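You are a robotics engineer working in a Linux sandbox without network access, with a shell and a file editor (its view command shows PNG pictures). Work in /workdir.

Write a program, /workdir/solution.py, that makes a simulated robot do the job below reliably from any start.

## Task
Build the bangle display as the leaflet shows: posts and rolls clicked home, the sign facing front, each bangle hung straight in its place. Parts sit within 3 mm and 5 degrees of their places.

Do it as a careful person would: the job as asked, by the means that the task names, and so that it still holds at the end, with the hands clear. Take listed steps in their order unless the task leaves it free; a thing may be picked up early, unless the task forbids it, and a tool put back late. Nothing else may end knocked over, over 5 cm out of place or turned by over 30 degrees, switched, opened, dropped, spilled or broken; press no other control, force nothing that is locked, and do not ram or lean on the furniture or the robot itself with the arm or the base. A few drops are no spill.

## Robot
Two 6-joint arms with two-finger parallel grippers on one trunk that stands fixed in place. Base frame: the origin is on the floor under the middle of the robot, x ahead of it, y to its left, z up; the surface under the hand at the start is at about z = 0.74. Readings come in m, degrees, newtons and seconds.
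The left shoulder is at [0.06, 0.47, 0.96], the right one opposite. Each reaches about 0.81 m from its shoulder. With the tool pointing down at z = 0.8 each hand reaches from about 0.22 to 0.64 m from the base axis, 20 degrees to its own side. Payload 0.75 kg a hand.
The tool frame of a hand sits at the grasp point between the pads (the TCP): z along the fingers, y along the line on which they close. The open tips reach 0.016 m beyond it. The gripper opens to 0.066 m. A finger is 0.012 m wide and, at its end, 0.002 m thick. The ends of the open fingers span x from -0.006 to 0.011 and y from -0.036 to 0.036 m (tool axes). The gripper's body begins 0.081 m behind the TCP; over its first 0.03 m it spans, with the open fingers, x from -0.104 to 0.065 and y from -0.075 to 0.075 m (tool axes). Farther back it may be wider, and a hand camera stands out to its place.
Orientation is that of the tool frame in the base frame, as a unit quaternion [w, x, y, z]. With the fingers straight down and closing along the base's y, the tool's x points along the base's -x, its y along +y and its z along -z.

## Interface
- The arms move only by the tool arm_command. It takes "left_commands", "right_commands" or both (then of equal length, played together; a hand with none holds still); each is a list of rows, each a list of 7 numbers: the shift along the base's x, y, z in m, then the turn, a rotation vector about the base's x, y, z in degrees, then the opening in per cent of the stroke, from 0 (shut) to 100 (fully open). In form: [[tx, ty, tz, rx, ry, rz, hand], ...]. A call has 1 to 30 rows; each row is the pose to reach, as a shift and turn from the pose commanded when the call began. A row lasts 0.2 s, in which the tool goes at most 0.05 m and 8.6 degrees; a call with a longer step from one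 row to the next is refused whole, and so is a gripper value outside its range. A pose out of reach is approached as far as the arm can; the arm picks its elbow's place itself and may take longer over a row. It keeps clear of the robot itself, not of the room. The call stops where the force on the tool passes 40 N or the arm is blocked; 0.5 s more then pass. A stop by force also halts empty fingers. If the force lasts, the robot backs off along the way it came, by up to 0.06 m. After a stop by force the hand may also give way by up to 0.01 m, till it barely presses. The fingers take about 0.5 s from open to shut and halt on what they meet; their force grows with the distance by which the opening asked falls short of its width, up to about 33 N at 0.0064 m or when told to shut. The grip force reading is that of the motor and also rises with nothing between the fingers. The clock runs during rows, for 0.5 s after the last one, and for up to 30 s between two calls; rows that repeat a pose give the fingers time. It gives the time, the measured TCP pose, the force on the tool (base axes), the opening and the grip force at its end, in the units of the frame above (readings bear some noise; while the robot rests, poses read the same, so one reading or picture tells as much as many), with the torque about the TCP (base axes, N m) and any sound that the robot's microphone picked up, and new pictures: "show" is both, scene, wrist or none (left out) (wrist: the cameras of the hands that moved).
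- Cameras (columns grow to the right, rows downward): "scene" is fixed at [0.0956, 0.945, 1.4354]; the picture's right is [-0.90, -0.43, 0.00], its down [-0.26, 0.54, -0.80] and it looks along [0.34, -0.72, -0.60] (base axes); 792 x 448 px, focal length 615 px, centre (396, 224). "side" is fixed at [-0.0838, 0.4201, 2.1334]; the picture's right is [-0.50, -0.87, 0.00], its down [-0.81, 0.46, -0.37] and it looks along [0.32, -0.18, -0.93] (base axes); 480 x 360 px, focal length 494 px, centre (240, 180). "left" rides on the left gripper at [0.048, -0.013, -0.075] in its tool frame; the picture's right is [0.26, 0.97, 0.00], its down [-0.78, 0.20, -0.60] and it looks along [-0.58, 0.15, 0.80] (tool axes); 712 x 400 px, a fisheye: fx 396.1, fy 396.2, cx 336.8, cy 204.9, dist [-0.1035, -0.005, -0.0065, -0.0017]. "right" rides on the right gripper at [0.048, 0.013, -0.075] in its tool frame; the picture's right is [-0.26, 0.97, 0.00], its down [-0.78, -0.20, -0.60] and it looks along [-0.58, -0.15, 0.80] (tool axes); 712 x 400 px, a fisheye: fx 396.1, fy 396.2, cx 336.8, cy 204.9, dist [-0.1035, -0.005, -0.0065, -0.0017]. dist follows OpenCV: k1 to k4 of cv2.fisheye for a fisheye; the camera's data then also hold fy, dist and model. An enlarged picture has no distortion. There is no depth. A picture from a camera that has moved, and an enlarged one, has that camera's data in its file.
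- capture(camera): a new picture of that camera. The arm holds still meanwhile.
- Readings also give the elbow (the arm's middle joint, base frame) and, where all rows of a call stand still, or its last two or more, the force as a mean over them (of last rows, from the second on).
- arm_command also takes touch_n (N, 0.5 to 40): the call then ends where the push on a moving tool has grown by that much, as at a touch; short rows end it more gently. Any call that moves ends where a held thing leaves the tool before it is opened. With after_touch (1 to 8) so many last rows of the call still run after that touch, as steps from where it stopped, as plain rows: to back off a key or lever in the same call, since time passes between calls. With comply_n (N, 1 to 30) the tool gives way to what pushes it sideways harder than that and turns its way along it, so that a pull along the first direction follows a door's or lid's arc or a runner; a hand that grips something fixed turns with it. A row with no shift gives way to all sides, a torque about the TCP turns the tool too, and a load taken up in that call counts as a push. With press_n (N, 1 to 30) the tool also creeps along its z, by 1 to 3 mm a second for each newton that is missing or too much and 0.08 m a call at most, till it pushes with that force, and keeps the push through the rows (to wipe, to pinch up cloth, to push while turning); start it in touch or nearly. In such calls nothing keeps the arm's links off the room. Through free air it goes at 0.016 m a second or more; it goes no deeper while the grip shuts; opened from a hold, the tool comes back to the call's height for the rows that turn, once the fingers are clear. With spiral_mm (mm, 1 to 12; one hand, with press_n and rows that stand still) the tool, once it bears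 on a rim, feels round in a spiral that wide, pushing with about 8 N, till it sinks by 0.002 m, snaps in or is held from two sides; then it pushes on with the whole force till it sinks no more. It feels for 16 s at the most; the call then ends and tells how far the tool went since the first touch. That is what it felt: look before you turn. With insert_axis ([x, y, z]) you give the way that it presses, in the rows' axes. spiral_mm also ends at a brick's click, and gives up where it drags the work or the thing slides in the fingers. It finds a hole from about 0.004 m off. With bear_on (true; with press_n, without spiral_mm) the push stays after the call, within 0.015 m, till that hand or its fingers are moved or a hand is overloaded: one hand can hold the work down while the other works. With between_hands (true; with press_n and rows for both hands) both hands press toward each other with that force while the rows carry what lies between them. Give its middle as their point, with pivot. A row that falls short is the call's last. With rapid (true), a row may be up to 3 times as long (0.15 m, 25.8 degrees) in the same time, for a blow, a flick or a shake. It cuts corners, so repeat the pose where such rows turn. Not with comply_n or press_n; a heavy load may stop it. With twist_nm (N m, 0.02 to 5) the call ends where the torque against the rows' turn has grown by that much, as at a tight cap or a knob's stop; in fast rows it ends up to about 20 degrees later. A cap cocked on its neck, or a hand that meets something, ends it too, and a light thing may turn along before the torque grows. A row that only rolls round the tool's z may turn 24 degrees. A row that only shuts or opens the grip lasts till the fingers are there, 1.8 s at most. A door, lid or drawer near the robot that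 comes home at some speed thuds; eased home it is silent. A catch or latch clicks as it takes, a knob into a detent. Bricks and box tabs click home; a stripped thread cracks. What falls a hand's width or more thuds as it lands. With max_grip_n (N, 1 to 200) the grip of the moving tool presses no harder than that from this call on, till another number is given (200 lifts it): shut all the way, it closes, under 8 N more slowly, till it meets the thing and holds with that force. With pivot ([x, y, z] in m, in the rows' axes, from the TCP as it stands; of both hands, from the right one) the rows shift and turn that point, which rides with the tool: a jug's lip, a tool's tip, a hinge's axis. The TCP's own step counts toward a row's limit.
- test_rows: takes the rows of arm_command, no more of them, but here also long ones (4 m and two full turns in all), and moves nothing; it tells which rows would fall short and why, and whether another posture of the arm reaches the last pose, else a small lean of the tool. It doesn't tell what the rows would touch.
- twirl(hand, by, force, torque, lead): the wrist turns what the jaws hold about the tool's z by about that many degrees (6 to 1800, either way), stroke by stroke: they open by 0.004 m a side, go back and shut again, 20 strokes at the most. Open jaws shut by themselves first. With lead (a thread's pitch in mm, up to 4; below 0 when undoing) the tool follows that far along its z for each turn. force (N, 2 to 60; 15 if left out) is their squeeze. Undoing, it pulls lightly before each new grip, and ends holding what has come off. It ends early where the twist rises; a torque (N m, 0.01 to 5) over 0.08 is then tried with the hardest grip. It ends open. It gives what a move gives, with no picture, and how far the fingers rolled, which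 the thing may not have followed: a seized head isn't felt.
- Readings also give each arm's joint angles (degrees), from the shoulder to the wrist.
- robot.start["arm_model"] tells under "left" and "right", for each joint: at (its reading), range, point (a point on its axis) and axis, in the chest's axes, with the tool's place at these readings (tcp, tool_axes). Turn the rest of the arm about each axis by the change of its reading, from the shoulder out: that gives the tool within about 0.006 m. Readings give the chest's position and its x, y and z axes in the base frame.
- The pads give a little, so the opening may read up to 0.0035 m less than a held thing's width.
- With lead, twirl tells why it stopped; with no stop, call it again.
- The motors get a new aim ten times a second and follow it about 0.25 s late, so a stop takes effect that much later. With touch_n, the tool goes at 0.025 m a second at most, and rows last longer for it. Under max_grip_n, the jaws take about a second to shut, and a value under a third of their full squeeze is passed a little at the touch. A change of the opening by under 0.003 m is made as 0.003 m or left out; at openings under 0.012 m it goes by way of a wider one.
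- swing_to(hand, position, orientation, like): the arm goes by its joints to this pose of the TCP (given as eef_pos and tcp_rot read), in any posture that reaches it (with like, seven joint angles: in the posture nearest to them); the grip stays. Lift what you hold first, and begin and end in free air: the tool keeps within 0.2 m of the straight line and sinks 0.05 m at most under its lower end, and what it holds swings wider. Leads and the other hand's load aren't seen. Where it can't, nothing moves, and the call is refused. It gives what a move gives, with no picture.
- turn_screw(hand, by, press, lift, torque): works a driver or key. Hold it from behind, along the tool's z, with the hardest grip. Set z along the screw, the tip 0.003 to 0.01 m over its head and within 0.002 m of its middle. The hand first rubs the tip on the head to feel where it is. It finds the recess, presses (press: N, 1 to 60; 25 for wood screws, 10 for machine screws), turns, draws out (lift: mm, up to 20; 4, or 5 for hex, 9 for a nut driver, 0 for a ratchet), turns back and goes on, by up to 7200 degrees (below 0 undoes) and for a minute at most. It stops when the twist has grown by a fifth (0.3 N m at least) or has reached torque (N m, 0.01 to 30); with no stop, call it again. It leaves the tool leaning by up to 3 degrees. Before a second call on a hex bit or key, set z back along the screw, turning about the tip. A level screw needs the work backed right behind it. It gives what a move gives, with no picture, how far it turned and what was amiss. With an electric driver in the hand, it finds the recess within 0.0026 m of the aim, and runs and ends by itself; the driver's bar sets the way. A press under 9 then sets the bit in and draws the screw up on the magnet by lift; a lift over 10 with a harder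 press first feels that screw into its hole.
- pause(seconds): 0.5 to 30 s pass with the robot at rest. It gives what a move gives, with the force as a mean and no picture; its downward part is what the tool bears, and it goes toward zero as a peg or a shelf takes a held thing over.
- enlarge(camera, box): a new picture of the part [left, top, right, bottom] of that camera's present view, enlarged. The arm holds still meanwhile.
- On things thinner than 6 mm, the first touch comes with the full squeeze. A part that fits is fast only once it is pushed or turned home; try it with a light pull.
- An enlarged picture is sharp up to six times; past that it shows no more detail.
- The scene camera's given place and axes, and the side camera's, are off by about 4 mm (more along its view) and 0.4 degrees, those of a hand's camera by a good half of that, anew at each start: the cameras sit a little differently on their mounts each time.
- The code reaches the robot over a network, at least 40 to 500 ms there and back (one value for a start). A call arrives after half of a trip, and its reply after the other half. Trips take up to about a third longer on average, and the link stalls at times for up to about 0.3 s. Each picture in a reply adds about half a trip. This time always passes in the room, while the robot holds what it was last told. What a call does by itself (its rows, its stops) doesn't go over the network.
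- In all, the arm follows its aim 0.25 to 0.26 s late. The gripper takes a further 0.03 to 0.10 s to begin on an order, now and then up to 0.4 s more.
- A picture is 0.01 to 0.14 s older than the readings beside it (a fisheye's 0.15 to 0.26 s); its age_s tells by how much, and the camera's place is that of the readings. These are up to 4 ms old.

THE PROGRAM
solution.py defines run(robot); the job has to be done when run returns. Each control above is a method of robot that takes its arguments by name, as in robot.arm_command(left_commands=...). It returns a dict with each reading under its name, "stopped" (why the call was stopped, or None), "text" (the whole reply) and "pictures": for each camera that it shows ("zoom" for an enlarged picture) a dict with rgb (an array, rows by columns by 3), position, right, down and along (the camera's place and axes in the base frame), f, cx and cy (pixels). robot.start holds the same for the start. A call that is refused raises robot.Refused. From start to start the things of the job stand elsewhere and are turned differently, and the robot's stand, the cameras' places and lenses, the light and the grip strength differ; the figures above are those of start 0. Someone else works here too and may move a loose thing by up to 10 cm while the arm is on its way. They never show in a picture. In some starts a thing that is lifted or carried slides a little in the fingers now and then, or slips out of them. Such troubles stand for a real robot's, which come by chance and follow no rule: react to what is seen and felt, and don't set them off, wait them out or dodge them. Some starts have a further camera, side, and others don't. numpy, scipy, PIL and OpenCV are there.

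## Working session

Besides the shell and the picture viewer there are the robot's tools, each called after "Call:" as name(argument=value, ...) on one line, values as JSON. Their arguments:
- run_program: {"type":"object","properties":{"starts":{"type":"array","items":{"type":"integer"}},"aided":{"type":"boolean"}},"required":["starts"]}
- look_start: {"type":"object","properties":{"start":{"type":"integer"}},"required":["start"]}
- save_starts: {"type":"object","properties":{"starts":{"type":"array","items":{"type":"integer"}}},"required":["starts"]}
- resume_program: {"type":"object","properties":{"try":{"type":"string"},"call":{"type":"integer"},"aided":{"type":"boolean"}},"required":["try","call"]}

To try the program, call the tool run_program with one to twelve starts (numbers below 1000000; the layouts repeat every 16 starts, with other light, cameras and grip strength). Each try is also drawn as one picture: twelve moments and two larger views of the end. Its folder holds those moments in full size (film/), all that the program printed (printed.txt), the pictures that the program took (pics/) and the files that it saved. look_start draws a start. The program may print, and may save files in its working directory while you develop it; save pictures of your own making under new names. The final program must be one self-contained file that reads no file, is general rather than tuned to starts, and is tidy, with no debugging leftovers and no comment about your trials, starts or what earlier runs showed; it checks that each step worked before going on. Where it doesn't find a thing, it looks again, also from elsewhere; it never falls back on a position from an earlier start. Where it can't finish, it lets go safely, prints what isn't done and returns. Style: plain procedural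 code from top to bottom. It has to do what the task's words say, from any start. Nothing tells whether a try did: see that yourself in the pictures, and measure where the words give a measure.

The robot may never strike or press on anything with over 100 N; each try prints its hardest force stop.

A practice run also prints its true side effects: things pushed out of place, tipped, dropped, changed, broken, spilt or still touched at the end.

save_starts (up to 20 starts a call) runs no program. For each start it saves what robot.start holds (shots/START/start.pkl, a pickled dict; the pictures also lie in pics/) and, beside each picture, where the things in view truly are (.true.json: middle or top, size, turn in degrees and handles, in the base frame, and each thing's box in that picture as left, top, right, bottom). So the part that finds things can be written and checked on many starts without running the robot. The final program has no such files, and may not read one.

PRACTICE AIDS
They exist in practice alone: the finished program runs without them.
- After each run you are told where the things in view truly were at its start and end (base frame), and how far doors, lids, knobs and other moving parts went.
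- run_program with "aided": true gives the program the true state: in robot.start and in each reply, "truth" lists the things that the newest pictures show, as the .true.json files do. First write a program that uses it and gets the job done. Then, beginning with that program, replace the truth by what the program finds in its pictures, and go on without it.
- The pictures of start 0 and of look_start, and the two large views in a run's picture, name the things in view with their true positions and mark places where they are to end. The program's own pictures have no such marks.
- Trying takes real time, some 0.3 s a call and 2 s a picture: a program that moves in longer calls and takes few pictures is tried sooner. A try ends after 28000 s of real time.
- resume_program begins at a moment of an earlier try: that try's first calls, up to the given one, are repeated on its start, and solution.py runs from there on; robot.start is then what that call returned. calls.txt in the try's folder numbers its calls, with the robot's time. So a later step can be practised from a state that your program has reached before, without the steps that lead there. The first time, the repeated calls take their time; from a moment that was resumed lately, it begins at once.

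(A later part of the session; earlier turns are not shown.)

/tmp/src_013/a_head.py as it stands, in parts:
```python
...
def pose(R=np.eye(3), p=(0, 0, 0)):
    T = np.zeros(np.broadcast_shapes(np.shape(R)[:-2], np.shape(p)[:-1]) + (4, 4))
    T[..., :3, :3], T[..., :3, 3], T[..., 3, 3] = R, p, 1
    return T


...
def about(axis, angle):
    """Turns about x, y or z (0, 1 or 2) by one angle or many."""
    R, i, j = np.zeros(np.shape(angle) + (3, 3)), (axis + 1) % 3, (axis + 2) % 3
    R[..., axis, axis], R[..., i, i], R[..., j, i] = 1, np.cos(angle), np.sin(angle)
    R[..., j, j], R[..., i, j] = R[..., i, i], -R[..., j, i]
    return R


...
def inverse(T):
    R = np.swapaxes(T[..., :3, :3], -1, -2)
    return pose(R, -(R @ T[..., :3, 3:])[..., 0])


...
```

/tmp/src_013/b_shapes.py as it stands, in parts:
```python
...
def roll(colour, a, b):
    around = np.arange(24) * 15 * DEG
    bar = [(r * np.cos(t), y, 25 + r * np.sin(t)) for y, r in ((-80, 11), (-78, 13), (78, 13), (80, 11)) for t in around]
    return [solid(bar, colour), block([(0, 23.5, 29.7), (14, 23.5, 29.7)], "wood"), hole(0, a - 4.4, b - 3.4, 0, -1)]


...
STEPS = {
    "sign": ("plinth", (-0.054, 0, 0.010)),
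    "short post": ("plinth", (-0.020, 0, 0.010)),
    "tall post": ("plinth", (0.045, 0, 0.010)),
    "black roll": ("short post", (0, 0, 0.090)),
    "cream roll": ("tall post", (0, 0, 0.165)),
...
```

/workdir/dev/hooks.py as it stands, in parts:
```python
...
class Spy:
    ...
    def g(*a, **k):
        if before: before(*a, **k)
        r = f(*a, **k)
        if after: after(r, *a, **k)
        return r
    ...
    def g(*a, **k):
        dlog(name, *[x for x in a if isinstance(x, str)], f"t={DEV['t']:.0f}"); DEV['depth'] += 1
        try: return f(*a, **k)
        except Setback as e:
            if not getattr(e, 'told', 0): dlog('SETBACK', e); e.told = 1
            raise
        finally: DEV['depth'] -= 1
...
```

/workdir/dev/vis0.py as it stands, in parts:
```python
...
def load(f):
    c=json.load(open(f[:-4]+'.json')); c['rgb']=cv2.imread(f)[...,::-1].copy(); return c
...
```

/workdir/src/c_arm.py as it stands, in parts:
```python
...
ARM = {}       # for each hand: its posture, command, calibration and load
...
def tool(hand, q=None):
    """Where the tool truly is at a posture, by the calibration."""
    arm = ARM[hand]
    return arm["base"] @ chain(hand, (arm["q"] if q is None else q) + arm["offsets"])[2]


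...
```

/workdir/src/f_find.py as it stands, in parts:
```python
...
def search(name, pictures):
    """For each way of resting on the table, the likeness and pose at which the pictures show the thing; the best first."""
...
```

```bash
cd /workdir && time python3 dev/plan_test.py 0 3 7 11 12 15 2>&1 | cut -c1-190 | grep -E "==|FAIL|PASS|DOWN|Error|error"
```

```text
== start 0 [0.46 0.15]
tall po pick r z[-0. -0. -1.] q[ 48 44 73  0 64 -17] at[-8. 0. 62.] PASS(inf) | place l c0.4 z[ 0.97 -0.  -0.24] y[-0. -1. 0.] at[-10.  0. 108.] q[ -54  31 109 -70 -56 -142] 0.5s
green b pick l z[-0. -0. -1.] q[ -1 13 129  0 38 -1] at[ 4. 11. -34.] PASS(inf) | place r c0.1 z[ 0.87 0.5 -0. ] y[-0.5  0.87 0. ] at[-40. -4.  4.] q[ 61 43 89 42 -51 -30] 2.9s
== start 3 [0.46 0.  ]
green b pick l z[-0. -0. -1.] q[-21 19 119  0 42 -6] at[-5. 11. 34.] PASS(inf) | place r c0.0 z[0.87 0.5 0. ] y[-0.5  0.87 -0. ] at[-40. -4.  4.] q[ 49 28 121 22 -61 -11] 2.7s
pink ba pick r z[-0. -0. -1.] q[ 12 19 119  0 42 -3] at[13. 11. 32.] PASS(inf) | place l c0.0 z[ 0.87 -0.5 -0. ] y[ 0.5  0.87 -0. ] at[-40.  4.  4.] q[-49 28 121 -22 -61 11] 2.8s
== start 7 [0.56 0.  ]
sign    pick l z[ 0. 0. -1.] q[-53 45 66  0 69 -10] at[ 0. 4. 38.] DOWN(inf) [0.42 0.08 0.74] x[ 0.11 -0.99 0. ] z[0. 0. 1.] | place r c0.7 z[ 0.  0.67 -0.74] y[-1. 0. 0.] at[ 0. -25. 41.] q
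green b pick l z[-0. -0. -1.] q[-35 22 114  0 44 -5] at[-14. 11. 31.] PASS(inf) | place r c0.0 z[ 0.87 0.5 -0. ] y[-0.5  0.87 0. ] at[-40. -4.  4.] q[ 39 36 104 11 -50 -7] 1.9s
pink ba pick r z[-0. -0. -1.] q[ 27 28 103  0 49 -3] at[20. 11. 27.] PASS(inf) | place l c0.0 z[ 0.87 -0.5 -0. ] y[ 0.5  0.87 -0. ] at[-40.  4.  4.] q[-39 36 104 -11 -50  7] 1.9s
== start 11 [0.6  0.05]
tall po pick r z[-0. -0. -1.] q[ 31 48 64  0 68 -53] at[-8. 0. 84.] PASS(inf) | place l c1.9 z[ 0.97 -0.  -0.24] y[0. 1. 0.] at[ -9.  0. 137.] q[-47 57 50 -93 -46 80] 0.2s
cream r pick r z[ 0.49 0.42 -0.76] q[ 21 50 69 30 26 -94] at[ -5. -27. 34.] PASS(inf) | place l c0.3 z[ 0.53 -0.67 -0.53] y[-0.71 -0.  -0.71] at[-3. 36. 28.] q[-27 42 56 -41 33 -74] 1.5s
blue ba pick l z[-0. -0. -1.] q[-42 35 89  0 56  3] at[-21. 11. 27.] PASS(inf) | place r c0.0 z[ 0.53 0.84 -0.11] y[-0.84 0.5 -0.22] at[-38. -7. -4.] q[ 32 49 93 -34 -50  7] 1.6s
green b pick l z[-0. -0. -1.] q[-14 29 100  0 50  1] at[-5. 11. 34.] PASS(inf) | place r c0.0 z[ 0.87 0.5 -0. ] y[-0.5  0.87 0. ] at[-40. -4.  4.] q[ 40 45 84 15 -40 -12] 1.1s
pink ba pick r z[-0. -0. -1.] q[27 32 96 0 53 -3] at[20. 11. 27.] PASS(inf) | place l c0.0 z[ 0.87 -0.5 -0. ] y[ 0.5  0.87 -0. ] at[-40.  4.  4.] q[-29 38 100  1 -48 -1] 1.4s
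== start 12 [0.6  0.05]
sign    pick r z[ 0.14 0.2 -0.97] q[54 44 68 0 53 0] at[ 0. -2. 40.] DOWN(inf) [0.41 0.  0.74] x[-0.33 0.94 0. ] z[0. 0. 1.] | place l c1.9 z[ 0.  -0.67 -0.74] y[1. 0. 0.] at[ 0. 25. 41.] q[
tall po pick r z[ 0. -0. -1.] q[ 30 48 64  0 68 -68] at[-8. 0. 84.] PASS(inf) | place l c1.9 z[ 0.97 -0.  -0.24] y[0. 1. 0.] at[ -9.  0. 137.] q[-47 57 50 -93 -46 80] 0.2s
cream r pick r z[ 0.35 0.57 -0.74] q[ 15 46 79 54 34 -83] at[-0. -4. 35.] PASS(inf) | place l c0.3 z[ 0.53 -0.67 -0.53] y[-0.71 -0.  -0.71] at[-3. 36. 28.] q[-27 42 56 -41 33 -74] 1.5s
blue ba pick l z[-0. -0. -1.] q[-32 34 92  0 54 -2] at[ 20. 11. -27.] PASS(inf) | place r c0.0 z[ 0.53 0.84 -0.11] y[-0.84 0.5 -0.22] at[-38. -7. -4.] q[ 32 49 93 -34 -50  7] 1.6s
green b pick l z[-0. -0. -1.] q[-12 39 81  0 59  3] at[-5. 11. 34.] PASS(inf) | place r c0.0 z[ 0.87 0.5 -0. ] y[-0.5  0.87 0. ] at[-40. -4.  4.] q[ 40 45 84 15 -40 -12] 1.1s
pink ba pick r z[-0. -0. -1.] q[28 32 95 0 53 -2] at[20. 11. 27.] PASS(inf) | place l c0.0 z[ 0.87 -0.5 -0. ] y[ 0.5  0.87 -0. ] at[-40.  4.  4.] q[-29 38 100  1 -48 -1] 1.4s
== start 15 [0.46 0.05]
green b pick l z[-0. -0. -1.] q[-16 15 127  0 39 -1] at[-5. 11. 34.] PASS(inf) | place r c0.0 z[0.87 0.5 0. ] y[-0.5  0.87 -0. ] at[-40. -4.  4.] q[ 54 32 112 29 -58 -16] 2.9s
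pink ba pick r z[-0. -0. -1.] q[ 39 14 128  0 38 -6] at[27. 11. 21.] PASS(inf) | place l c0.0 z[ 0.87 -0.5 -0. ] y[ 0.5  0.87 -0. ] at[-40.  4.  4.] q[-43 24 130 -14 -65  6] 2.8s
real	1m2.204s
user	1m37.016s
sys	0m3.911s
```

```bash
cd /workdir && dev/mk
```

```text
(no output)
```

Call:
run_program(starts=[129,131,133,135,137,138,139,140,141,142,143,144], aided=true)

```text
start 129: the program ran to its end; ended at 1575 s after 507 calls; force stops 0; side effects: none; picture: runs/018_start129/film.png
truly, at the start (base frame, m): orange bangle middle [0.293, -0.127, 0.745], turned -86.0 degrees; blue bangle middle [0.306, 0.202, 0.745], turned 17.0 degrees; pink bangle middle [0.32, -0.276, 0.745], turned -110.0 degrees; green bangle middle [0.342, 0.374, 0.745], turned -115.0 degrees; name sign middle [0.315, 0.077, 0.76], turned 74.0 degrees; short post middle [0.427, 0.206, 0.747], turned 155.0 degrees; black roll middle [0.579, 0.266, 0.753], turned 58.0 degrees; tall post middle [0.447, -0.179, 0.748], turned -27.0 degrees; cream roll middle [0.612, -0.147, 0.759], turned -84.0 degrees; marble plinth middle [0.505, 0.05, 0.752], turned -90.0 degrees
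truly, at the end (base frame, m): orange bangle middle [0.484, 0.098, 0.849], turned 0.0 degrees; blue bangle middle [0.487, 0.003, 0.849], turned 0.0 degrees; pink bangle middle [0.549, 0.096, 0.924], turned 175.0 degrees; green bangle middle [0.552, 0.003, 0.925], turned -1.0 degrees; name sign middle [0.451, 0.05, 0.77], turned -91.0 degrees; short post middle [0.485, 0.05, 0.8], turned 90.0 degrees; black roll middle [0.485, 0.05, 0.859], turned 91.0 degrees; tall post middle [0.55, 0.049, 0.838], turned -90.0 degrees; cream roll middle [0.55, 0.049, 0.934], turned -88.0 degrees
The display is built.

start 131: the program ran to its end; ended at 1502 s after 455 calls; force stops 0; side effects: none; picture: runs/018_start131/film.png
truly, at the start (base frame, m): orange bangle middle [0.299, -0.16, 0.745], turned -83.0 degrees; blue bangle middle [0.26, 0.15, 0.745], turned -94.0 degrees; pink bangle middle [0.394, -0.364, 0.745], turned -116.0 degrees; green bangle middle [0.396, 0.38, 0.745], turned -167.0 degrees; name sign middle [0.314, 0.007, 0.76], turned -28.0 degrees; short post middle [0.388, 0.205, 0.747], turned 179.0 degrees; black roll middle [0.477, 0.217, 0.759], turned -119.0 degrees; tall post middle [0.481, -0.235, 0.748], turned 0.0 degrees; cream roll middle [0.545, -0.193, 0.759], turned -77.0 degrees; marble plinth middle [0.455, 0.0, 0.752], turned -90.0 degrees; leaflet middle [0.723, 0.246, 0.873], turned -104.0 degrees
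truly, at the end (base frame, m): orange bangle middle [0.435, 0.048, 0.849], turned 0.0 degrees; blue bangle middle [0.434, -0.046, 0.849], turned 180.0 degrees; pink bangle middle [0.5, 0.047, 0.924], turned 0.0 degrees; green bangle middle [0.499, -0.046, 0.925], turned -1.0 degrees; name sign middle [0.401, 0.001, 0.77], turned -90.0 degrees; short post middle [0.435, 0.001, 0.8], turned 90.0 degrees; black roll middle [0.435, 0.001, 0.859], turned -90.0 degrees; tall post middle [0.5, 0.0, 0.838], turned 89.0 degrees; cream roll middle [0.5, 0.0, 0.934], turned -90.0 degrees
The display is built.

start 133: the program ran to its end; ended at 1432 s after 472 calls; force stops 0; side effects: none; picture: runs/018_start133/film.png
truly, at the start (base frame, m): orange bangle middle [0.308, -0.033, 0.745], turned 161.0 degrees; blue bangle middle [0.277, 0.195, 0.745], turned 133.0 degrees; pink bangle middle [0.317, -0.301, 0.745], turned -75.0 degrees; green bangle middle [0.356, 0.345, 0.745], turned -69.0 degrees; name sign middle [0.293, 0.099, 0.76], turned 160.0 degrees; short post middle [0.512, 0.204, 0.747], turned 148.0 degrees; black roll middle [0.441, 0.279, 0.759], turned -90.0 degrees; tall post middle [0.425, -0.169, 0.748], turned -16.0 degrees; cream roll middle [0.564, -0.139, 0.759], turned -104.0 degrees; marble plinth middle [0.455, 0.05, 0.752], turned -90.0 degrees; leaflet middle [0.697, 0.309, 0.873], turned -79.0 degrees
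truly, at the end (base frame, m): orange bangle middle [0.434, 0.098, 0.849], turned -180.0 degrees; blue bangle middle [0.437, 0.002, 0.85], turned 0.0 degrees; pink bangle middle [0.501, 0.097, 0.925], turned -180.0 degrees; green bangle middle [0.5, 0.003, 0.924], turned 180.0 degrees; name sign middle [0.402, 0.05, 0.77], turned -90.0 degrees; short post middle [0.435, 0.05, 0.8], turned 92.0 degrees; black roll middle [0.435, 0.05, 0.859], turned -89.0 degrees; tall post middle [0.5, 0.05, 0.838], turned 90.0 degrees; cream roll middle [0.5, 0.05, 0.934], turned -91.0 degrees; leaflet middle [0.697, 0.309, 0.873], turned -79.0 degrees
The display is built.

start 135: the program ran to its end; ended at 1949 s after 634 calls; force stops 0; side effects: none; picture: runs/018_start135/film.png
truly, at the start (base frame, m): orange bangle middle [0.416, -0.141, 0.745], turned -114.0 degrees; blue bangle middle [0.379, 0.166, 0.745], turned -118.0 degrees; pink bangle middle [0.415, -0.251, 0.745], turned -175.0 degrees; green bangle middle [0.379, 0.286, 0.745], turned -108.0 degrees; name sign middle [0.378, 0.045, 0.76], turned 137.0 degrees; short post middle [0.478, 0.216, 0.747], turned 176.0 degrees; black roll middle [0.673, 0.172, 0.759], turned -75.0 degrees; tall post middle [0.542, -0.247, 0.748], turned 9.0 degrees; cream roll middle [0.668, -0.234, 0.759], turned -105.0 degrees; marble plinth middle [0.555, 0.0, 0.752], turned -90.0 degrees
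truly, at the end (base frame, m): orange bangle middle [0.534, 0.048, 0.849], turned 0.0 degrees; blue bangle middle [0.535, -0.045, 0.85], turned 0.0 degrees; pink bangle middle [0.6, 0.047, 0.924], turned -1.0 degrees; green bangle middle [0.599, -0.048, 0.925], turned -1.0 degrees; name sign middle [0.501, 0.001, 0.77], turned -91.0 degrees; short post middle [0.535, 0.001, 0.8], turned 90.0 degrees; black roll middle [0.535, 0.001, 0.859], turned -90.0 degrees; tall post middle [0.6, 0.0, 0.838], turned 89.0 degrees; cream roll middle [0.6, 0.0, 0.934], turned -91.0 degrees
Setback: the tall post does not go in.
Setback: the blue bangle is not where it was.
Setback: the orange bangle slipped out.
The display is built.

start 137: the program ran to its end; ended at 1413 s after 447 calls; force stops 0; side effects: none; picture: runs/018_start137/film.png
truly, at the start (base frame, m): orange bangle middle [0.301, -0.055, 0.745], turned 85.0 degrees; blue bangle middle [0.304, 0.244, 0.745], turned -91.0 degrees; pink bangle middle [0.379, -0.166, 0.745], turned -60.0 degrees; green bangle middle [0.41, 0.417, 0.745], turned 95.0 degrees; name sign middle [0.374, 0.038, 0.76], turned 165.0 degrees; short post middle [0.422, 0.22, 0.747], turned -169.0 degrees; black roll middle [0.592, 0.255, 0.759], turned -78.0 degrees; tall post middle [0.48, -0.202, 0.748], turned 11.0 degrees; cream roll middle [0.63, -0.191, 0.759], turned -55.0 degrees; marble plinth middle [0.505, 0.05, 0.752], turned -90.0 degrees
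truly, at the end (base frame, m): orange bangle middle [0.484, 0.095, 0.849], turned -178.0 degrees; blue bangle middle [0.485, 0.002, 0.85], turned -179.0 degrees; pink bangle middle [0.549, 0.097, 0.924], turned -178.0 degrees; green bangle middle [0.551, 0.001, 0.924], turned 1.0 degrees; name sign middle [0.451, 0.049, 0.77], turned -89.0 degrees; short post middle [0.485, 0.049, 0.8], turned 92.0 degrees; black roll middle [0.485, 0.049, 0.859], turned -89.0 degrees; tall post middle [0.55, 0.05, 0.838], turned -89.0 degrees; cream roll middle [0.55, 0.05, 0.934], turned -89.0 degrees
The display is built.

start 138: the program ran to its end; ended at 1574 s after 475 calls; force stops 0; side effects: none; picture: runs/018_start138/film.png
truly, at the start (base frame, m): orange bangle middle [0.27, -0.102, 0.745], turned -79.0 degrees; blue bangle middle [0.279, 0.151, 0.745], turned 154.0 degrees; pink bangle middle [0.287, -0.268, 0.745], turned -90.0 degrees; green bangle middle [0.294, 0.272, 0.745], turned -58.0 degrees; name sign middle [0.292, -0.018, 0.76], turned -23.0 degrees; short post middle [0.392, 0.281, 0.747], turned -174.0 degrees; black roll middle [0.477, 0.257, 0.759], turned -97.0 degrees; tall post middle [0.414, -0.182, 0.748], turned 33.0 degrees; cream roll middle [0.564, -0.161, 0.759], turned -116.0 degrees; marble plinth middle [0.455, 0.05, 0.752], turned -90.0 degrees
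truly, at the end (base frame, m): orange bangle middle [0.434, 0.098, 0.849], turned 1.0 degrees; blue bangle middle [0.436, 0.004, 0.849], turned 0.0 degrees; pink bangle middle [0.501, 0.097, 0.925], turned -179.0 degrees; green bangle middle [0.499, 0.003, 0.924], turned 179.0 degrees; name sign middle [0.401, 0.05, 0.77], turned -90.0 degrees; short post middle [0.435, 0.05, 0.8], turned 91.0 degrees; black roll middle [0.435, 0.05, 0.859], turned -89.0 degrees; tall post middle [0.5, 0.05, 0.838], turned 89.0 degrees; cream roll middle [0.5, 0.05, 0.934], turned -92.0 degrees; leaflet middle [0.652, 0.417, 0.873], turned -94.0 degrees
The display is built.

start 139: the program ran to its end; ended at 1667 s after 578 calls; force stops 0; side effects: none; picture: runs/018_start139/film.png
truly, at the start (base frame, m): orange bangle middle [0.429, -0.092, 0.745], turned 60.0 degrees; blue bangle middle [0.43, 0.182, 0.745], turned -93.0 degrees; pink bangle middle [0.438, -0.24, 0.745], turned -92.0 degrees; green bangle middle [0.482, 0.401, 0.745], turned 156.0 degrees; name sign middle [0.444, 0.083, 0.76], turned -75.0 degrees; short post middle [0.537, 0.207, 0.747], turned 165.0 degrees; black roll middle [0.712, 0.241, 0.759], turned -104.0 degrees; tall post middle [0.523, -0.196, 0.748], turned -6.0 degrees; cream roll middle [0.684, -0.151, 0.759], turned -96.0 degrees; marble plinth middle [0.605, 0.05, 0.752], turned -90.0 degrees
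truly, at the end (base frame, m): orange bangle middle [0.584, 0.099, 0.849], turned -180.0 degrees; blue bangle middle [0.587, 0.005, 0.85], turned -179.0 degrees; pink bangle middle [0.65, 0.101, 0.924], turned 1.0 degrees; green bangle middle [0.651, 0.004, 0.924], turned 0.0 degrees; name sign middle [0.551, 0.051, 0.77], turned -89.0 degrees; short post middle [0.585, 0.052, 0.8], turned 92.0 degrees; black roll middle [0.585, 0.052, 0.859], turned -88.0 degrees; tall post middle [0.65, 0.053, 0.838], turned -89.0 degrees; cream roll middle [0.65, 0.053, 0.934], turned -90.0 degrees
Setback: the blue bangle is not where it was.
The display is built.

start 140: the program ran to its end; ended at 1844 s after 641 calls; force stops 0; side effects: none; picture: runs/018_start140/film.png
truly, at the start (base frame, m): orange bangle middle [0.4, -0.119, 0.745], turned -91.0 degrees; blue bangle middle [0.432, 0.201, 0.745], turned -71.0 degrees; pink bangle middle [0.437, -0.234, 0.745], turned -69.0 degrees; green bangle middle [0.549, 0.4, 0.745], turned 36.0 degrees; name sign middle [0.406, 0.004, 0.76], turned 54.0 degrees; short post middle [0.566, 0.267, 0.747], turned -150.0 degrees; black roll middle [0.676, 0.301, 0.759], turned -94.0 degrees; tall post middle [0.529, -0.204, 0.748], turned 8.0 degrees; cream roll middle [0.633, -0.194, 0.759], turned -122.0 degrees
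truly, at the end (base frame, m): orange bangle middle [0.584, 0.099, 0.85], turned 0.0 degrees; blue bangle middle [0.584, 0.005, 0.849], turned 0.0 degrees; pink bangle middle [0.65, 0.099, 0.924], turned 180.0 degrees; green bangle middle [0.648, 0.002, 0.924], turned 0.0 degrees; name sign middle [0.55, 0.051, 0.77], turned -90.0 degrees; short post middle [0.584, 0.051, 0.8], turned 91.0 degrees; black roll middle [0.584, 0.051, 0.859], turned -90.0 degrees; tall post middle [0.649, 0.051, 0.838], turned -90.0 degrees; cream roll middle [0.649, 0.051, 0.934], turned -91.0 degrees
Setback: the tall post sits askew in the fingers.
Setback: the pink bangle sits badly.
The display is built.

start 141: the program ran to its end; ended at 1699 s after 559 calls; force stops 0; side effects: none; picture: runs/018_start141/film.png
truly, at the start (base frame, m): orange bangle middle [0.367, -0.129, 0.745], turned -96.0 degrees; blue bangle middle [0.308, 0.198, 0.745], turned -104.0 degrees; pink bangle middle [0.309, -0.25, 0.745], turned -68.0 degrees; green bangle middle [0.42, 0.404, 0.745], turned -110.0 degrees; name sign middle [0.321, 0.087, 0.76], turned 151.0 degrees; short post middle [0.436, 0.248, 0.747], turned 169.0 degrees; black roll middle [0.521, 0.253, 0.753], turned 110.0 degrees; tall post middle [0.482, -0.217, 0.748], turned 4.0 degrees; cream roll middle [0.633, -0.11, 0.759], turned -109.0 degrees; marble plinth middle [0.505, 0.05, 0.752], turned -90.0 degrees
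truly, at the end (base frame, m): orange bangle middle [0.486, 0.099, 0.85], turned 0.0 degrees; blue bangle middle [0.484, 0.004, 0.849], turned 180.0 degrees; pink bangle middle [0.549, 0.097, 0.925], turned 0.0 degrees; green bangle middle [0.55, 0.002, 0.925], turned 180.0 degrees; name sign middle [0.451, 0.05, 0.77], turned -90.0 degrees; short post middle [0.485, 0.05, 0.8], turned 90.0 degrees; black roll middle [0.485, 0.05, 0.859], turned 89.0 degrees; tall post middle [0.55, 0.05, 0.838], turned -90.0 degrees; cream roll middle [0.55, 0.05, 0.934], turned -89.0 degrees
Setback: the sign slipped out.
Setback: the sign is not where it was.
The display is built.

start 142: the program ran to its end; ended at 1540 s after 533 calls; force stops 0; side effects: none; picture: runs/018_start142/film.png
truly, at the start (base frame, m): orange bangle middle [0.397, -0.158, 0.745], turned -157.0 degrees; blue bangle middle [0.469, 0.167, 0.745], turned 57.0 degrees; pink bangle middle [0.397, -0.287, 0.745], turned -97.0 degrees; green bangle middle [0.433, 0.341, 0.745], turned -83.0 degrees; name sign middle [0.399, 0.052, 0.76], turned -173.0 degrees; short post middle [0.558, 0.232, 0.747], turned 175.0 degrees; black roll middle [0.634, 0.23, 0.759], turned -88.0 degrees; tall post middle [0.491, -0.269, 0.748], turned 1.0 degrees; cream roll middle [0.616, -0.264, 0.753], turned 110.0 degrees; marble plinth middle [0.555, 0.0, 0.752], turned -90.0 degrees
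truly, at the end (base frame, m): orange bangle middle [0.535, 0.047, 0.849], turned 180.0 degrees; blue bangle middle [0.535, -0.048, 0.85], turned 0.0 degrees; pink bangle middle [0.6, 0.048, 0.924], turned 1.0 degrees; green bangle middle [0.6, -0.047, 0.924], turned -1.0 degrees; name sign middle [0.501, 0.0, 0.77], turned -89.0 degrees; short post middle [0.535, 0.0, 0.8], turned 91.0 degrees; black roll middle [0.535, 0.0, 0.859], turned -90.0 degrees; tall post middle [0.6, 0.0, 0.838], turned 89.0 degrees; cream roll middle [0.6, 0.0, 0.934], turned -90.0 degrees
The display is built.

start 143: the program ran to its end; ended at 1453 s after 476 calls; force stops 0; side effects: none; picture: runs/018_start143/film.png
truly, at the start (base frame, m): orange bangle middle [0.272, -0.083, 0.745], turned -100.0 degrees; blue bangle middle [0.312, 0.126, 0.745], turned -107.0 degrees; pink bangle middle [0.278, -0.249, 0.745], turned 154.0 degrees; green bangle middle [0.372, 0.413, 0.745], turned -37.0 degrees; name sign middle [0.262, 0.019, 0.76], turned -93.0 degrees; short post middle [0.378, 0.242, 0.747], turned -148.0 degrees; black roll middle [0.568, 0.243, 0.759], turned -112.0 degrees; tall post middle [0.395, -0.183, 0.748], turned 6.0 degrees; cream roll middle [0.459, -0.172, 0.759], turned -94.0 degrees; marble plinth middle [0.455, 0.05, 0.752], turned -90.0 degrees
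truly, at the end (base frame, m): orange bangle middle [0.434, 0.098, 0.849], turned 2.0 degrees; blue bangle middle [0.435, 0.003, 0.85], turned -180.0 degrees; pink bangle middle [0.499, 0.097, 0.924], turned -180.0 degrees; green bangle middle [0.5, 0.003, 0.924], turned 180.0 degrees; name sign middle [0.401, 0.05, 0.77], turned -90.0 degrees; short post middle [0.435, 0.05, 0.8], turned 91.0 degrees; black roll middle [0.435, 0.05, 0.859], turned -90.0 degrees; tall post middle [0.5, 0.05, 0.838], turned -91.0 degrees; cream roll middle [0.5, 0.05, 0.934], turned -90.0 degrees
The display is built.

start 144: the program ran to its end; ended at 1463 s after 463 calls; force stops 0; side effects: none; picture: runs/018_start144/film.png
truly, at the start (base frame, m): orange bangle middle [0.265, 0.007, 0.745], turned 99.0 degrees; blue bangle middle [0.255, 0.292, 0.745], turned -97.0 degrees; pink bangle middle [0.258, -0.113, 0.745], turned -111.0 degrees; green bangle middle [0.365, 0.432, 0.745], turned -5.0 degrees; name sign middle [0.359, 0.268, 0.76], turned -97.0 degrees; short post middle [0.41, 0.314, 0.747], turned -178.0 degrees; black roll middle [0.478, 0.43, 0.753], turned 100.0 degrees; tall post middle [0.394, -0.105, 0.748], turned -25.0 degrees; cream roll middle [0.52, -0.08, 0.759], turned -85.0 degrees; marble plinth middle [0.455, 0.15, 0.752], turned -90.0 degrees; leaflet middle [0.669, 0.408, 0.873], turned -91.0 degrees
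truly, at the end (base frame, m): orange bangle middle [0.435, 0.197, 0.849], turned 179.0 degrees; blue bangle middle [0.436, 0.102, 0.849], turned -4.0 degrees; pink bangle middle [0.499, 0.196, 0.925], turned 0.0 degrees; green bangle middle [0.503, 0.101, 0.924], turned 179.0 degrees; name sign middle [0.402, 0.15, 0.77], turned -91.0 degrees; short post middle [0.436, 0.15, 0.8], turned 90.0 degrees; black roll middle [0.436, 0.15, 0.859], turned 91.0 degrees; tall post middle [0.501, 0.149, 0.838], turned -89.0 degrees; cream roll middle [0.501, 0.149, 0.934], turned -87.0 degrees; leaflet middle [0.669, 0.408, 0.873], turned -91.0 degrees; marble plinth middle [0.456, 0.149, 0.752], turned -90.0 degrees
The display is built.
```

```bash
cd /workdir && for s in 144 129; do echo == $s; awk '/build_in cream roll/{p=1} /build_in blue/{p=0} p' runs/018_start$s/log.txt | grep -E "observed|bear|choice|pass_on|ease|snap" | sed 's/  */ /g; s/\[ /[/g; s/ \]/]/g' | cut -c1-150; done
```

```text
== 144
205 choice right z [0.21 0.85 -0.48] y [-0.86 -0.07 -0.5] at [-4. -32. 33.] [19. 44. 99. -78. -49. 4.]
213 ease 2 [0.3 -0.45 -0.25]mm [0.07 0.18 -0.05]deg trim [0. 0. 0. 0. 0. 0.]
218 ease 1 [-0.62 -0.23 -0.84]mm [0.03 0.05 0.12]deg trim [0. 0. 0. 0. 0. 0.]
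223 observed cream roll [2.25 -2.68 42.01]mm [-4.13 -1.6 -2.1]deg truth ([0.502, 0.149, 0.976], -91.0, 4)
224 ease 1 [-0.59 -0.8 -2.05]mm [-0.19 0.08 0.18]deg trim [0. 0. 0. 0. 0. 0.]
228 observed cream roll [0.77 -1.79 44.38]mm [-0.47 -0.05 0.07]deg truth ([0.501, 0.148, 0.978], -89.0, 0)
229 ease 1 [-0.16 -0.25 -2.59]mm [-0.21 -0.01 0.22]deg trim [0. 0. 0. 0. 0. 0.]
234 observed cream roll [1.02 -1.82 13.88]mm [-0.26 0.46 0.01]deg truth ([0.501, 0.148, 0.948], -89.0, 1)
239 ease 5 [0.06 0.16 -0.52]mm [-0.07 -0.1 -0.05]deg trim [-0.01 -0.05 -0.52 -0.63 0.16 0.67]
240 bear 1 8 part-seat [-0.07 -0.5 2.48]mm [-0.34 -0.47 0.25]deg F[0.8 1.9 1.5] w24.6
241 bear 2 5 part-seat [0.33 -0.26 1.38]mm [-0.56 -0.52 0.08]deg F[-4.4 -2.3 4.4] w24.6
242 bear 4 2 part-seat [0.67 -0.66 0.58]mm [-0.7 -0.87 0.22]deg F[-1.7 -0.1 8.] w24.6
243 bear 6 2 part-seat [1.06 -0.93 0.12]mm [-1.2 -1.7 0.47]deg F[1.3 2.6 10.1] w24.6
244 bear 8 2 part-seat [1.41 -1.82 -0.47]mm [-2.13 -2.92 0.79]deg F[-0.2 3. 12.3] w24.6
245 bear 10 2 part-seat [1.8 -2.19 -1.19]mm [-2.65 -3.74 1.04]deg F[2.6 6.7 13.4] w24.6
246 >> arm_command ['heard: snap']
246 bear 12 2 part-seat [2.62 -3.23 -2.48]mm [-3.56 -5.12 1.58]deg F[1.6 8.5 13.7] w24.9
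247 bear 0.0 3 part-seat [1.75 -1.93 -0.82]mm [-0.81 -1.58 0.49]deg F[1.7 1.2 0.3] w24.6
257 observed cream roll [-0.04 0.01 0.02]mm [-0.08 0.18 2.06]deg truth ([0.501, 0.149, 0.934], -87.0, 0)
== 129
227 choice right z [0.29 0.71 -0.65] y [0.86 0.1 0.5] at [-2. -36. 29.] [13. 47. 83. 73. 39. 27.]
232 ease 2 [0.18 -1.74 -0.25]mm [-0.02 0.2 -0.35]deg trim [0. 0. 0. 0. 0. 0.]
237 ease 1 [-0.55 0.17 -2.26]mm [-0.11 0.16 -0.04]deg trim [0. 0. 0. 0. 0. 0.]
242 observed cream roll [-3.02 3.08 44.05]mm [-0.37 -0.93 0.41]deg truth ([0.547, 0.053, 0.977], -89.0, 1)
244 ease 2 [-0.23 -0.26 -2.33]mm [0.05 0.09 -0.02]deg trim [0.07 -0.02 0.02 0.24 0.06 -0.12]
250 observed cream roll [-3.09 0.34 14.]mm [-0.23 1.5 -0.26]deg truth ([0.548, 0.05, 0.948], -90.0, 1)
256 ease 6 [-0.04 0.86 0.16]mm [-0.07 -0.13 0.02]deg trim [0.09 -0.03 -0.48 -0.37 0.54 0.45]
257 bear 1 8 part-seat [-0.89 -0.41 3.65]mm [-0.54 -0.22 0.32]deg F[1.4 1.1 2.7] w24.6
258 bear 2 5 part-seat [-0.77 -0.09 2.15]mm [-0.27 -0.21 0.21]deg F[2.3 1.3 5.3] w24.6
259 bear 4 2 part-seat [-0.31 -0.34 1.28]mm [-0.41 -0.41 0.19]deg F[3.3 1.8 7.1] w24.6
260 bear 6 2 part-seat [0.07 -1.32 0.58]mm [-1.09 -0.96 0.44]deg F[1.8 2.5 11.9] w24.6
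261 bear 8 2 part-seat [-0.12 -1.62 0.56]mm [-1.42 -1.23 0.76]deg F[0.8 1.4 10.6] w24.6
262 bear 10 2 part-seat [0.33 -2.31 -0.08]mm [-2.23 -2.09 1.11]deg F[3.7 5.4 12.8] w24.6
263 bear 12 2 part-seat [0.26 -2.9 -0.61]mm [-2.78 -2.69 1.71]deg F[6.1 7.5 12.9] w24.6
264 >> arm_command ['heard: snap']
264 bear 14 2 part-seat [0.77 -3.97 -1.87]mm [-3.48 -3.22 1.94]deg F[4.7 6.4 14.9] w24.8
265 bear 0.0 3 part-seat [0.88 -1.33 -0.32]mm [-0.86 -0.94 0.95]deg F[2.3 -0.4 3.3] w24.6
275 observed cream roll [0.18 0.06 0.54]mm [-0.06 -0.07 1.6]deg truth ([0.55, 0.049, 0.934], -88.0, 0)
```

```bash
cd /workdir && for s in 129; do echo == $s; awk '/build_in pink/{p=1} p' runs/018_start$s/log.txt | grep -E "observed|bear|choice|pass_on|ease|snap|let_go|check_all|put" | sed 's/  */ /g; s/\[ /[/g; s/ \]/]/g' | cut -c1-150; done;  echo == 144; awk '/build_in blue/{p=1} /build_in orange/{p=0} p' runs/018_start144/log.txt | grep -E "observed|bear|choice|pass_on|ease|snap|let_go|check_all|put" | sed 's/  */ /g; s/\[ /[/g; s/ \]/]/g' | cut -c1-150; grep observed runs/018_start144/log.txt | tail -4 | sed 's/  */ /g'
```

```text
== 129
435 choice right z [-0. -0. -1.] y [-0.5 0.86 -0.] at [20. 11. 27.] [31. 15. 127. 1. 36. -3.]
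443 ease 3 [-0.76 -0.12 0.76]mm [-0.04 0.37 0.15]deg trim [-0.08 -0.14 -0.23 0.2 0.24 -0.23]
445 put pink bangle t=1366
445 pass_on pink bangle t=1366
454 ease 3 [-0.33 0.06 0.25]mm [0.22 -0.16 -0.16]deg trim [0.11 -0.22 0.12 0.21 -0.03 0.12]
455 let_go right t=1396
462 ease 1 [-0.16 0.04 0.22]mm [-0.2 -0.04 0.07]deg trim [0. 0. 0. 0. 0. 0.]
469 observed pink bangle [-0.95 56.54 10.8]mm [0.33 -0.28 -1.43]deg truth ([0.549, 0.153, 0.935], 167.0, 91)
472 ease 1 [0.03 -0.23 1.77]mm [-0.1 -0.17 0.12]deg trim [0. 0. 0. 0. 0. 0.]
476 observed pink bangle [0.29 -2.15 7.62]mm [-0.03 -0.26 -0.24]deg truth ([0.549, 0.094, 0.932], 172.0, 90)
478 ease 2 [-0.33 -0.71 1.26]mm [-0.2 0.16 -0.01]deg trim [0. 0. 0. 0. 0. 0.]
478 let_go left t=1473
487 observed pink bangle [-0.23 -1.27 0.4]mm [0.41 -0. -0.35]deg truth ([0.549, 0.096, 0.924], 175.0, 90)
487 check_all t=1501
492 observed sign [-0.43 -0.13 0.44]mm [-0.19 -0.11 -0.29]deg truth ([0.451, 0.05, 0.77], -91.0, 0)
496 observed blue bangle [-0.03 -0.85 0.42]mm [-0.61 0. 0.58]deg truth ([0.487, 0.003, 0.849], 0.0, 90)
500 observed orange bangle [0.01 0.67 0.13]mm [0.24 -0. -0.04]deg truth ([0.484, 0.098, 0.849], 0.0, 90)
505 observed green bangle [0.07 0.77 0.58]mm [-0.17 0. -0.6]deg truth ([0.552, 0.003, 0.925], -1.0, 90)
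== 144
259 choice left z [-0.63 -0.24 -0.74] y [-0.36 0.93 0.] at [-22. 9. -29.] [-21. 34. 108. -29. 73. -23.]
265 ease 3 [0.38 0.14 0.36]mm [-0.25 0.06 -0.13]deg trim [-0.05 -0.1 -0.01 -0.07 -0.23 0.21]
267 put blue bangle t=821
271 ease 1 [-0.68 -0.25 -0.34]mm [-0.07 -0.04 -0.24]deg trim [0. 0. 0. 0. 0. 0.]
277 observed blue bangle [-3.7 -60.67 13.6]mm [-1.75 -0.14 -1.65]deg truth ([0.432, 0.043, 0.862], -19.0, 91)
280 ease 1 [-0.46 -0.45 -0.9]mm [-0.07 0.04 -0.14]deg trim [0. 0. 0. 0. 0. 0.]
284 observed blue bangle [0.95 0.11 5.43]mm [0.08 -0.12 -0.05]deg truth ([0.437, 0.103, 0.854], 4.0, 90)
286 ease 2 [0.77 -0.69 0.05]mm [-0.11 0.17 0.03]deg trim [0. 0. 0. 0. 0. 0.]
286 let_go left t=894
295 observed blue bangle [-0.07 -0.98 0.5]mm [-0.43 0. -0.42]deg truth ([0.436, 0.102, 0.849], -4.0, 90)
446 observed sign [-0.06 -0.21 0.2 ]mm [ 0.01 -0.08 -0.34]deg truth ([0.402, 0.15, 0.77], -91.0, 0)
450 observed blue bangle [-0.11 -0.97 0.45]mm [-0.37 0. -0.37]deg truth ([0.436, 0.102, 0.849], -4.0, 90)
456 observed orange bangle [0.12 0.16 0.06]mm [-0.3 0. -0.17]deg truth ([0.435, 0.197, 0.849], 179.0, 90)
460 observed green bangle [ 0.19 -0.55 0.22]mm [-0.41 0. -0.61]deg truth ([0.503, 0.101, 0.924], 179.0, 90)
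```

```bash
cd /workdir && cat > dev/fin.py <<'EOF'
import glob,re,sys,collections,numpy as np
np.set_printoptions(suppress=True,linewidth=200,precision=1)
E=collections.defaultdict(list)
for d in sorted(glob.glob(f'runs/{sys.argv[1]}_start*')):
    last={}; held={}
    lines=open(d+'/log.txt').read().split('\n'); 
    for l in lines:
        m=re.search(r'observed (.*?) \[(.*?)\]mm \[(.*?)\]deg truth \(\[(.*?)\], (.*?), (.*?)\)',l)
        if m: last[m[1]]=(np.array(m[2].split(),float),np.array(m[3].split(),float),np.array(m[4].split(','),float)*1e3,float(m[5]))
    for b,r,s in (('blue','black',-1),('orange','black',1),('green','cream',-1),('pink','cream',1)):
        if b+' bangle' not in last: continue
        o=last[b+' bangle']; roll=last[r+' roll']
        E[b].append(np.r_[o[2]-roll[2]-[0,47*s,-9.7],o[0]])
for b,v in E.items():
    v=np.array(v); print(b,'true y',v[:,1],'\n   seen y',v[:,4],'\n   true x',v[:,0],'mean',v.mean(0),'sd',v.std(0))
EOF
python3 dev/fin.py '01[78]'
```

```text
blue true y [-1.  0. -1.  0.  1.  0.  1.  2. -1.  0.  0.  0.  0. -1.  1.  0.  1.  1.  1.  1. -1.  0. -1.] 
   seen y [-0.6  0.6  0.   0.1  1.1 -0.9  0.5  0.5 -0.9 -0.1 -0.1 -0.8 -0.  -1.   1.6  0.2 -0.1  1.1  1.3  0.3 -0.6 -1.  -1. ] 
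   true x [ 2.  0.  0.  1.  1.  1.  4.  0.  1. -1.  1.  2. -1.  2.  0.  0.  1.  3.  0. -1.  0.  0.  1.] mean [ 0.7  0.1  0.1 -0.   0.   0.5] sd [1.2 0.8 0.5 0.1 0.8 0.2]
orange true y [ 0.  0.  0.  0.  1.  1.  1.  3. -1.  0. -1.  1.  0.  1.  0. -1.  1.  1.  1.  2.  0.  1.  0.] 
   seen y [ 0.3  0.5  0.7 -0.2  1.   0.1 -0.1  2.  -0.6  0.2 -0.7  0.7  0.6  1.3 -0.1 -0.4  0.6  0.6  1.3  1.3  0.1  0.7  0.2] 
   true x [-1. -1.  0. -1.  0. -1.  0.  1.  0.  2.  0. -1.  0. -1. -1. -1. -1.  0.  0.  1.  0. -1.  0.] mean [-0.3  0.5 -0.  -0.   0.4  0.3] sd [0.8 0.9 0.4 0.1 0.7 0.2]
green true y [ 1.  1.  1.  1.  0.  1.  1. -1.  1.  1. -1.  1.  1.  0. -1. -2.  0. -2. -2. -1.  0.  0. -1.] 
   seen y [ 1.5  0.8  1.4  0.7  0.3  1.   0.8 -0.3  0.6  1.1 -1.   0.8  1.   0.4 -0.4 -1.4  0.6 -1.3 -1.8 -0.2  0.4  0.3 -0.6] 
   true x [-1. -1.  0.  0.  1. -2.  0.  0.  0. -1.  2.  2. -1.  0. -1.  1. -1.  1. -1.  0.  0.  0.  2.] mean [ 0.  -0.   0.1  0.   0.2  0.5] sd [1.1 1.1 0.5 0.1 0.9 0.2]
pink true y [ 1.  0. -1.  1.  1. -1.  1.  1.  0.  0.  1.  0.  0.  0.  0.  0.  0.  1.  1.  0.  1.  0.  0.] 
   seen y [ 0.6 -0.6 -0.8 -0.3  1.2  0.2 -0.4  0.6 -0.8 -0.4  1.4 -1.3 -1.  -0.6 -0.6 -0.1 -0.2  1.3  0.3 -0.1  0.6 -0.7  0.2] 
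   true x [ 1.  0.  0.  0.  0.  1.  0.  1.  0.  1. -2. -1.  0.  1.  0. -1.  1.  0.  1. -1.  0. -1. -2.] mean [-0.   0.3  0.  -0.1 -0.1  0.5] sd [0.9 0.6 0.5 0.2 0.7 0.3]
```

```bash
cd /workdir && cat > dev/yaw.py <<'EOF'
exec(open('dev/lib.py').read())
import re
rows=[]
for d in sorted(glob.glob(f'runs/{sys.argv[1]}_start*')):
    lines=open(d+'/log.txt').read().split('\n'); R=pickle.load(open(d+'/replies.pkl','rb')); R={r[0]:r for r in R}
    name=None; pyaw={}
    for i,l in enumerate(lines):
        m=re.search(r'build_in (.*) t=',l)
        if m: name=m[1]
        if 'heard: snap' in l and 'part-seat' in lines[i+1]:
            n=int(l.split()[0]); m=re.search(r'bear (\S+) \d+ part-seat \[(.*?)\]mm \[(.*?)\]deg',lines[i+1]); w=np.array(m[3].split(),float)
            A=R[n][4]; h=[h for h in A if A[h]['held']][0]; g=A[h]['grasp']
            o=next(x for x in lines[i:] if 'observed '+name in x); mm=re.search(r'\[(.*?)\]mm \[(.*?)\]deg truth \(\[(.*?)\], (.*?), ',o)
            seen=float(mm[2].split()[2]); ty=(float(mm[4])+180)%180-90; pyaw[name]=ty
            ARM.update(A); P=tool(h)@inverse(g); 
            if P[0,0]<0: g=pose(about(2,np.pi))@g
            y=g[:3,1]; 
            nn=np.cross(y,Y) if 'roll' in name else Z
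            print(d[-3:],name[:7].ljust(7),h[0],'F',m[1],'at',(g[:3,3]*1e3).round(),'y',y,'w',w,'pred %.1f'%(w@nn/nn[2]),'seen',seen,'true',ty,'rel',ty-pyaw.get(STEPS[name][0],0))
EOF
python3 dev/yaw.py 018 | sort -k2,2 | sed 's/  */ /g; s/\[ /[/g; s/ \]/]/g'
```

```text
129 black r l F 8 at [-8. 30. 25.] y [0. -0.01 -1.] w [-0.75 0.97 1.29] pred -166.1 seen 0.72 true 2.0 rel 1.0
131 black r l F 14 at [1. -0. 35.] y [1. 0. -0.01] w [1.37 -1.54 -1.34] pred -1.3 seen -1.04 true 0.0 rel 0.0
133 black r l F 10 at [1. -3. 35.] y [1. 0.01 -0.01] w [0.34 -0.33 -0.41] pred -0.4 seen -0.33 true 1.0 rel 0.0
135 black r l F 10 at [-5. 25. 34.] y [0.86 -0.01 0.51] w [-0.45 0.89 0.51] pred 0.8 seen 0.23 true 0.0 rel 0.0
137 black r l F 14 at [1. 2. 36.] y [1. 0. -0.] w [1.97 -1.86 -1.31] pred -1.3 seen -0.74 true 1.0 rel -1.0
138 black r l F 16 at [1. -2. 35.] y [1. 0. -0.01] w [0.87 -0.81 -0.92] pred -0.9 seen -0.79 true 1.0 rel 0.0
139 black r l F 10 at [-7. 24. 32.] y [0.7 -0. 0.72] w [-0.31 0.34 0.38] pred 0.7 seen 0.45 true 1.0 rel 1.0
140 black r l F 20 at [-4. 31. 31.] y [-0.87 0. -0.49] w [1.58 -0.44 -0.86] pred -1.7 seen -0.83 true 0.0 rel -1.0
141 black r l F 8 at [-10. 52. 23.] y [-0.25 0.01 0.97] w [0.4 -0.08 -0.82] pred 0.8 seen -1.22 true -1.0 rel -2.0
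142 black r l F 12 at [-3. 4. 36.] y [0.97 0.01 0.23] w [2.16 -2.03 -1.32] pred -1.8 seen -1.36 true 0.0 rel -1.0
143 black r l F 18 at [-0. -3. 33.] y [1. -0. 0.02] w [0.85 -0.91 -0.99] pred -1.0 seen -0.84 true 0.0 rel -1.0
144 black r l F 10 at [-9. 26. 28.] y [0.25 0. 0.97] w [0.02 0.6 0.54] pred 0.5 seen 0.36 true 1.0 rel 0.0
129 cream r r F 14 at [-1. -38. 28.] y [0.87 0. 0.49] w [-3.48 -3.22 1.94] pred 3.9 seen 1.6 true 2.0 rel 1.0
131 cream r r F 14 at [0. -10. 30.] y [1. 0. 0.01] w [-3.31 -3.85 1.5] pred 1.5 seen 1.33 true 0.0 rel 1.0
133 cream r r F 8 at [-1. -9. 30.] y [0.97 -0.01 0.25] w [-0.69 -1.14 0.44] pred 0.6 seen 0.32 true -1.0 rel -1.0
135 cream r r F 12 at [-2. -36. 29.] y [0.86 0. 0.5] w [-2.36 -1.78 0.99] pred 2.4 seen 0.75 true -1.0 rel 0.0
137 cream r r F 12 at [-5. -47. 30.] y [0.71 -0. 0.71] w [-0.18 0.79 -0.38] pred -0.2 seen -0.16 true 1.0 rel 0.0
138 cream r r F 10 at [-7. -23. 31.] y [-0.69 0.01 -0.72] w [1.19 1.52 -0.38] pred -1.6 seen -0.49 true -2.0 rel -1.0
139 cream r l F 16 at [-5. 39. 29.] y [-0.71 0. -0.7] w [4.3 -2.75 -1.68] pred -5.9 seen -1.14 true 0.0 rel 0.0
140 cream r l F 18 at [-5. 34. 30.] y [-0.7 0.01 -0.71] w [3.82 -2.1 -1.81] pred -5.7 seen -1.14 true -1.0 rel -1.0
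141 cream r r F 10 at [-6. -33. 32.] y [-0.86 0.01 -0.51] w [-1.48 -1.42 0.52] pred 1.4 seen 0.34 true 1.0 rel 1.0
142 cream r l F 10 at [-8. 27. 29.] y [0.43 -0.01 0.9] w [-1.03 1.22 0.43] pred 2.6 seen 0.46 true 0.0 rel 1.0
143 cream r r F 12 at [-1. -9. 31.] y [0.97 -0.01 0.25] w [-2.17 -2.33 1.14] pred 1.7 seen 1.05 true 0.0 rel 1.0
144 cream r r F 12 at [-4. -34. 33.] y [-0.88 -0. -0.47] w [-3.56 -5.12 1.58] pred 3.5 seen 2.06 true 3.0 rel 2.0
129 short p l F 14 at [-10. 1. 67.] y [0.01 1. 0.] w [-3.03 2.68 2.72] pred 2.7 seen 1.44 true 1.0 rel 1.0
131 short p l F 10 at [-10. -1. 65.] y [-0. -1. -0.] w [-2.84 2.81 2.71] pred 2.7 seen 1.1 true 0.0 rel 0.0
133 short p l F 14 at [-11. -1. 63.] y [0. -1. -0.] w [-3.42 3.02 3.28] pred 3.3 seen 1.49 true 1.0 rel 1.0
135 short p l F 12 at [-9. 0. 70.] y [0.01 1. -0.01] w [-4.45 3.64 2.56] pred 2.6 seen 0.35 true 0.0 rel 0.0
137 short p l F 12 at [-8. -1. 67.] y [0. 1. 0.01] w [-3.08 2.48 2.4] pred 2.4 seen 1.02 true 2.0 rel 2.0
138 short p l F 12 at [-10. 3. 60.] y [0. -1. -0.01] w [-3.27 2.71 3.17] pred 3.2 seen 1.59 true 1.0 rel 1.0
139 short p l F 14 at [-11. -0. 69.] y [0.01 1. -0.] w [-4.52 3.32 2.87] pred 2.9 seen 0.67 true 0.0 rel 0.0
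140 short p l F 14 at [-9. 2. 66.] y [0.02 -1. -0.] w [-3.42 2.97 2.25] pred 2.2 seen 1.15 true 1.0 rel 1.0
141 short p l F 12 at [-9. 4. 67.] y [-0. 1. 0.01] w [-3.35 2.32 2.86] pred 2.9 seen 0.51 true 1.0 rel 1.0
142 short p l F 12 at [-12. 1. 72.] y [-0. 1. 0.01] w [-3.78 3.23 2.6] pred 2.6 seen 1.0 true 1.0 rel 1.0
143 short p l F 14 at [-11. 2. 65.] y [-0. -1. -0.] w [-3.14 2.91 3.59] pred 3.6 seen 1.35 true 1.0 rel 1.0
144 short p l F 10 at [-10. -0. 60.] y [0. 1. 0.] w [-1.28 1.09 1.76] pred 1.8 seen 0.79 true 1.0 rel 1.0
129 tall po l F 14 at [-6. -1. 107.] y [0.02 -1. -0.] w [-4.72 3.31 2.87] pred 2.9 seen 0.77 true 1.0 rel 1.0
131 tall po r F 10 at [-11. -1. 108.] y [-0.01 -1. -0.] w [3.56 3.16 -2.16] pred -2.2 seen -1.17 true -1.0 rel -1.0
133 tall po r F 12 at [-9. 0. 136.] y [0.01 1. -0.] w [3.86 4.67 -1.73] pred -1.7 seen -0.89 true 0.0 rel 0.0
135 tall po r F 10 at [-12. 0. 160.] y [-0. 1. 0.] w [4.59 3.39 -2.13] pred -2.1 seen -0.93 true -1.0 rel -1.0
137 tall po l F 10 at [-6. 1. 109.] y [0. -1. -0.] w [-3.4 2.34 1.53] pred 1.5 seen 0.73 true 1.0 rel 1.0
138 tall po r F 12 at [-9. -0. 117.] y [0. 1. 0.] w [4.52 5.02 -2.23] pred -2.2 seen -1.08 true -1.0 rel -1.0
139 tall po l F 10 at [-11. -0. 136.] y [0.01 1. -0.01] w [-3.62 2.46 1.68] pred 1.7 seen 0.58 true 0.0 rel 0.0
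140 tall po l F 10 at [-11. 0. 152.] y [-0.01 -1. -0.] w [-2.71 2.4 1.09] pred 1.1 seen 0.12 true 0.0 rel 0.0
141 tall po l F 10 at [-7. 2. 108.] y [-0.01 -1. -0.] w [-3.42 2.25 2.27] pred 2.3 seen 0.48 true 0.0 rel 0.0
142 tall po r F 14 at [-10. 0. 159.] y [-0. 1. 0.01] w [4.29 4.14 -1.53] pred -1.5 seen -0.75 true -1.0 rel -1.0
143 tall po l F 10 at [1. -1. 112.] y [1. -0. 0.] w [2.01 -2.53 -2.05] pred -2.0 seen -0.49 true -1.0 rel -1.0
144 tall po l F 12 at [-12. 2. 106.] y [0. -1. 0.] w [-1.65 1.11 1.89] pred 1.9 seen 0.92 true 1.0 rel 1.0
```

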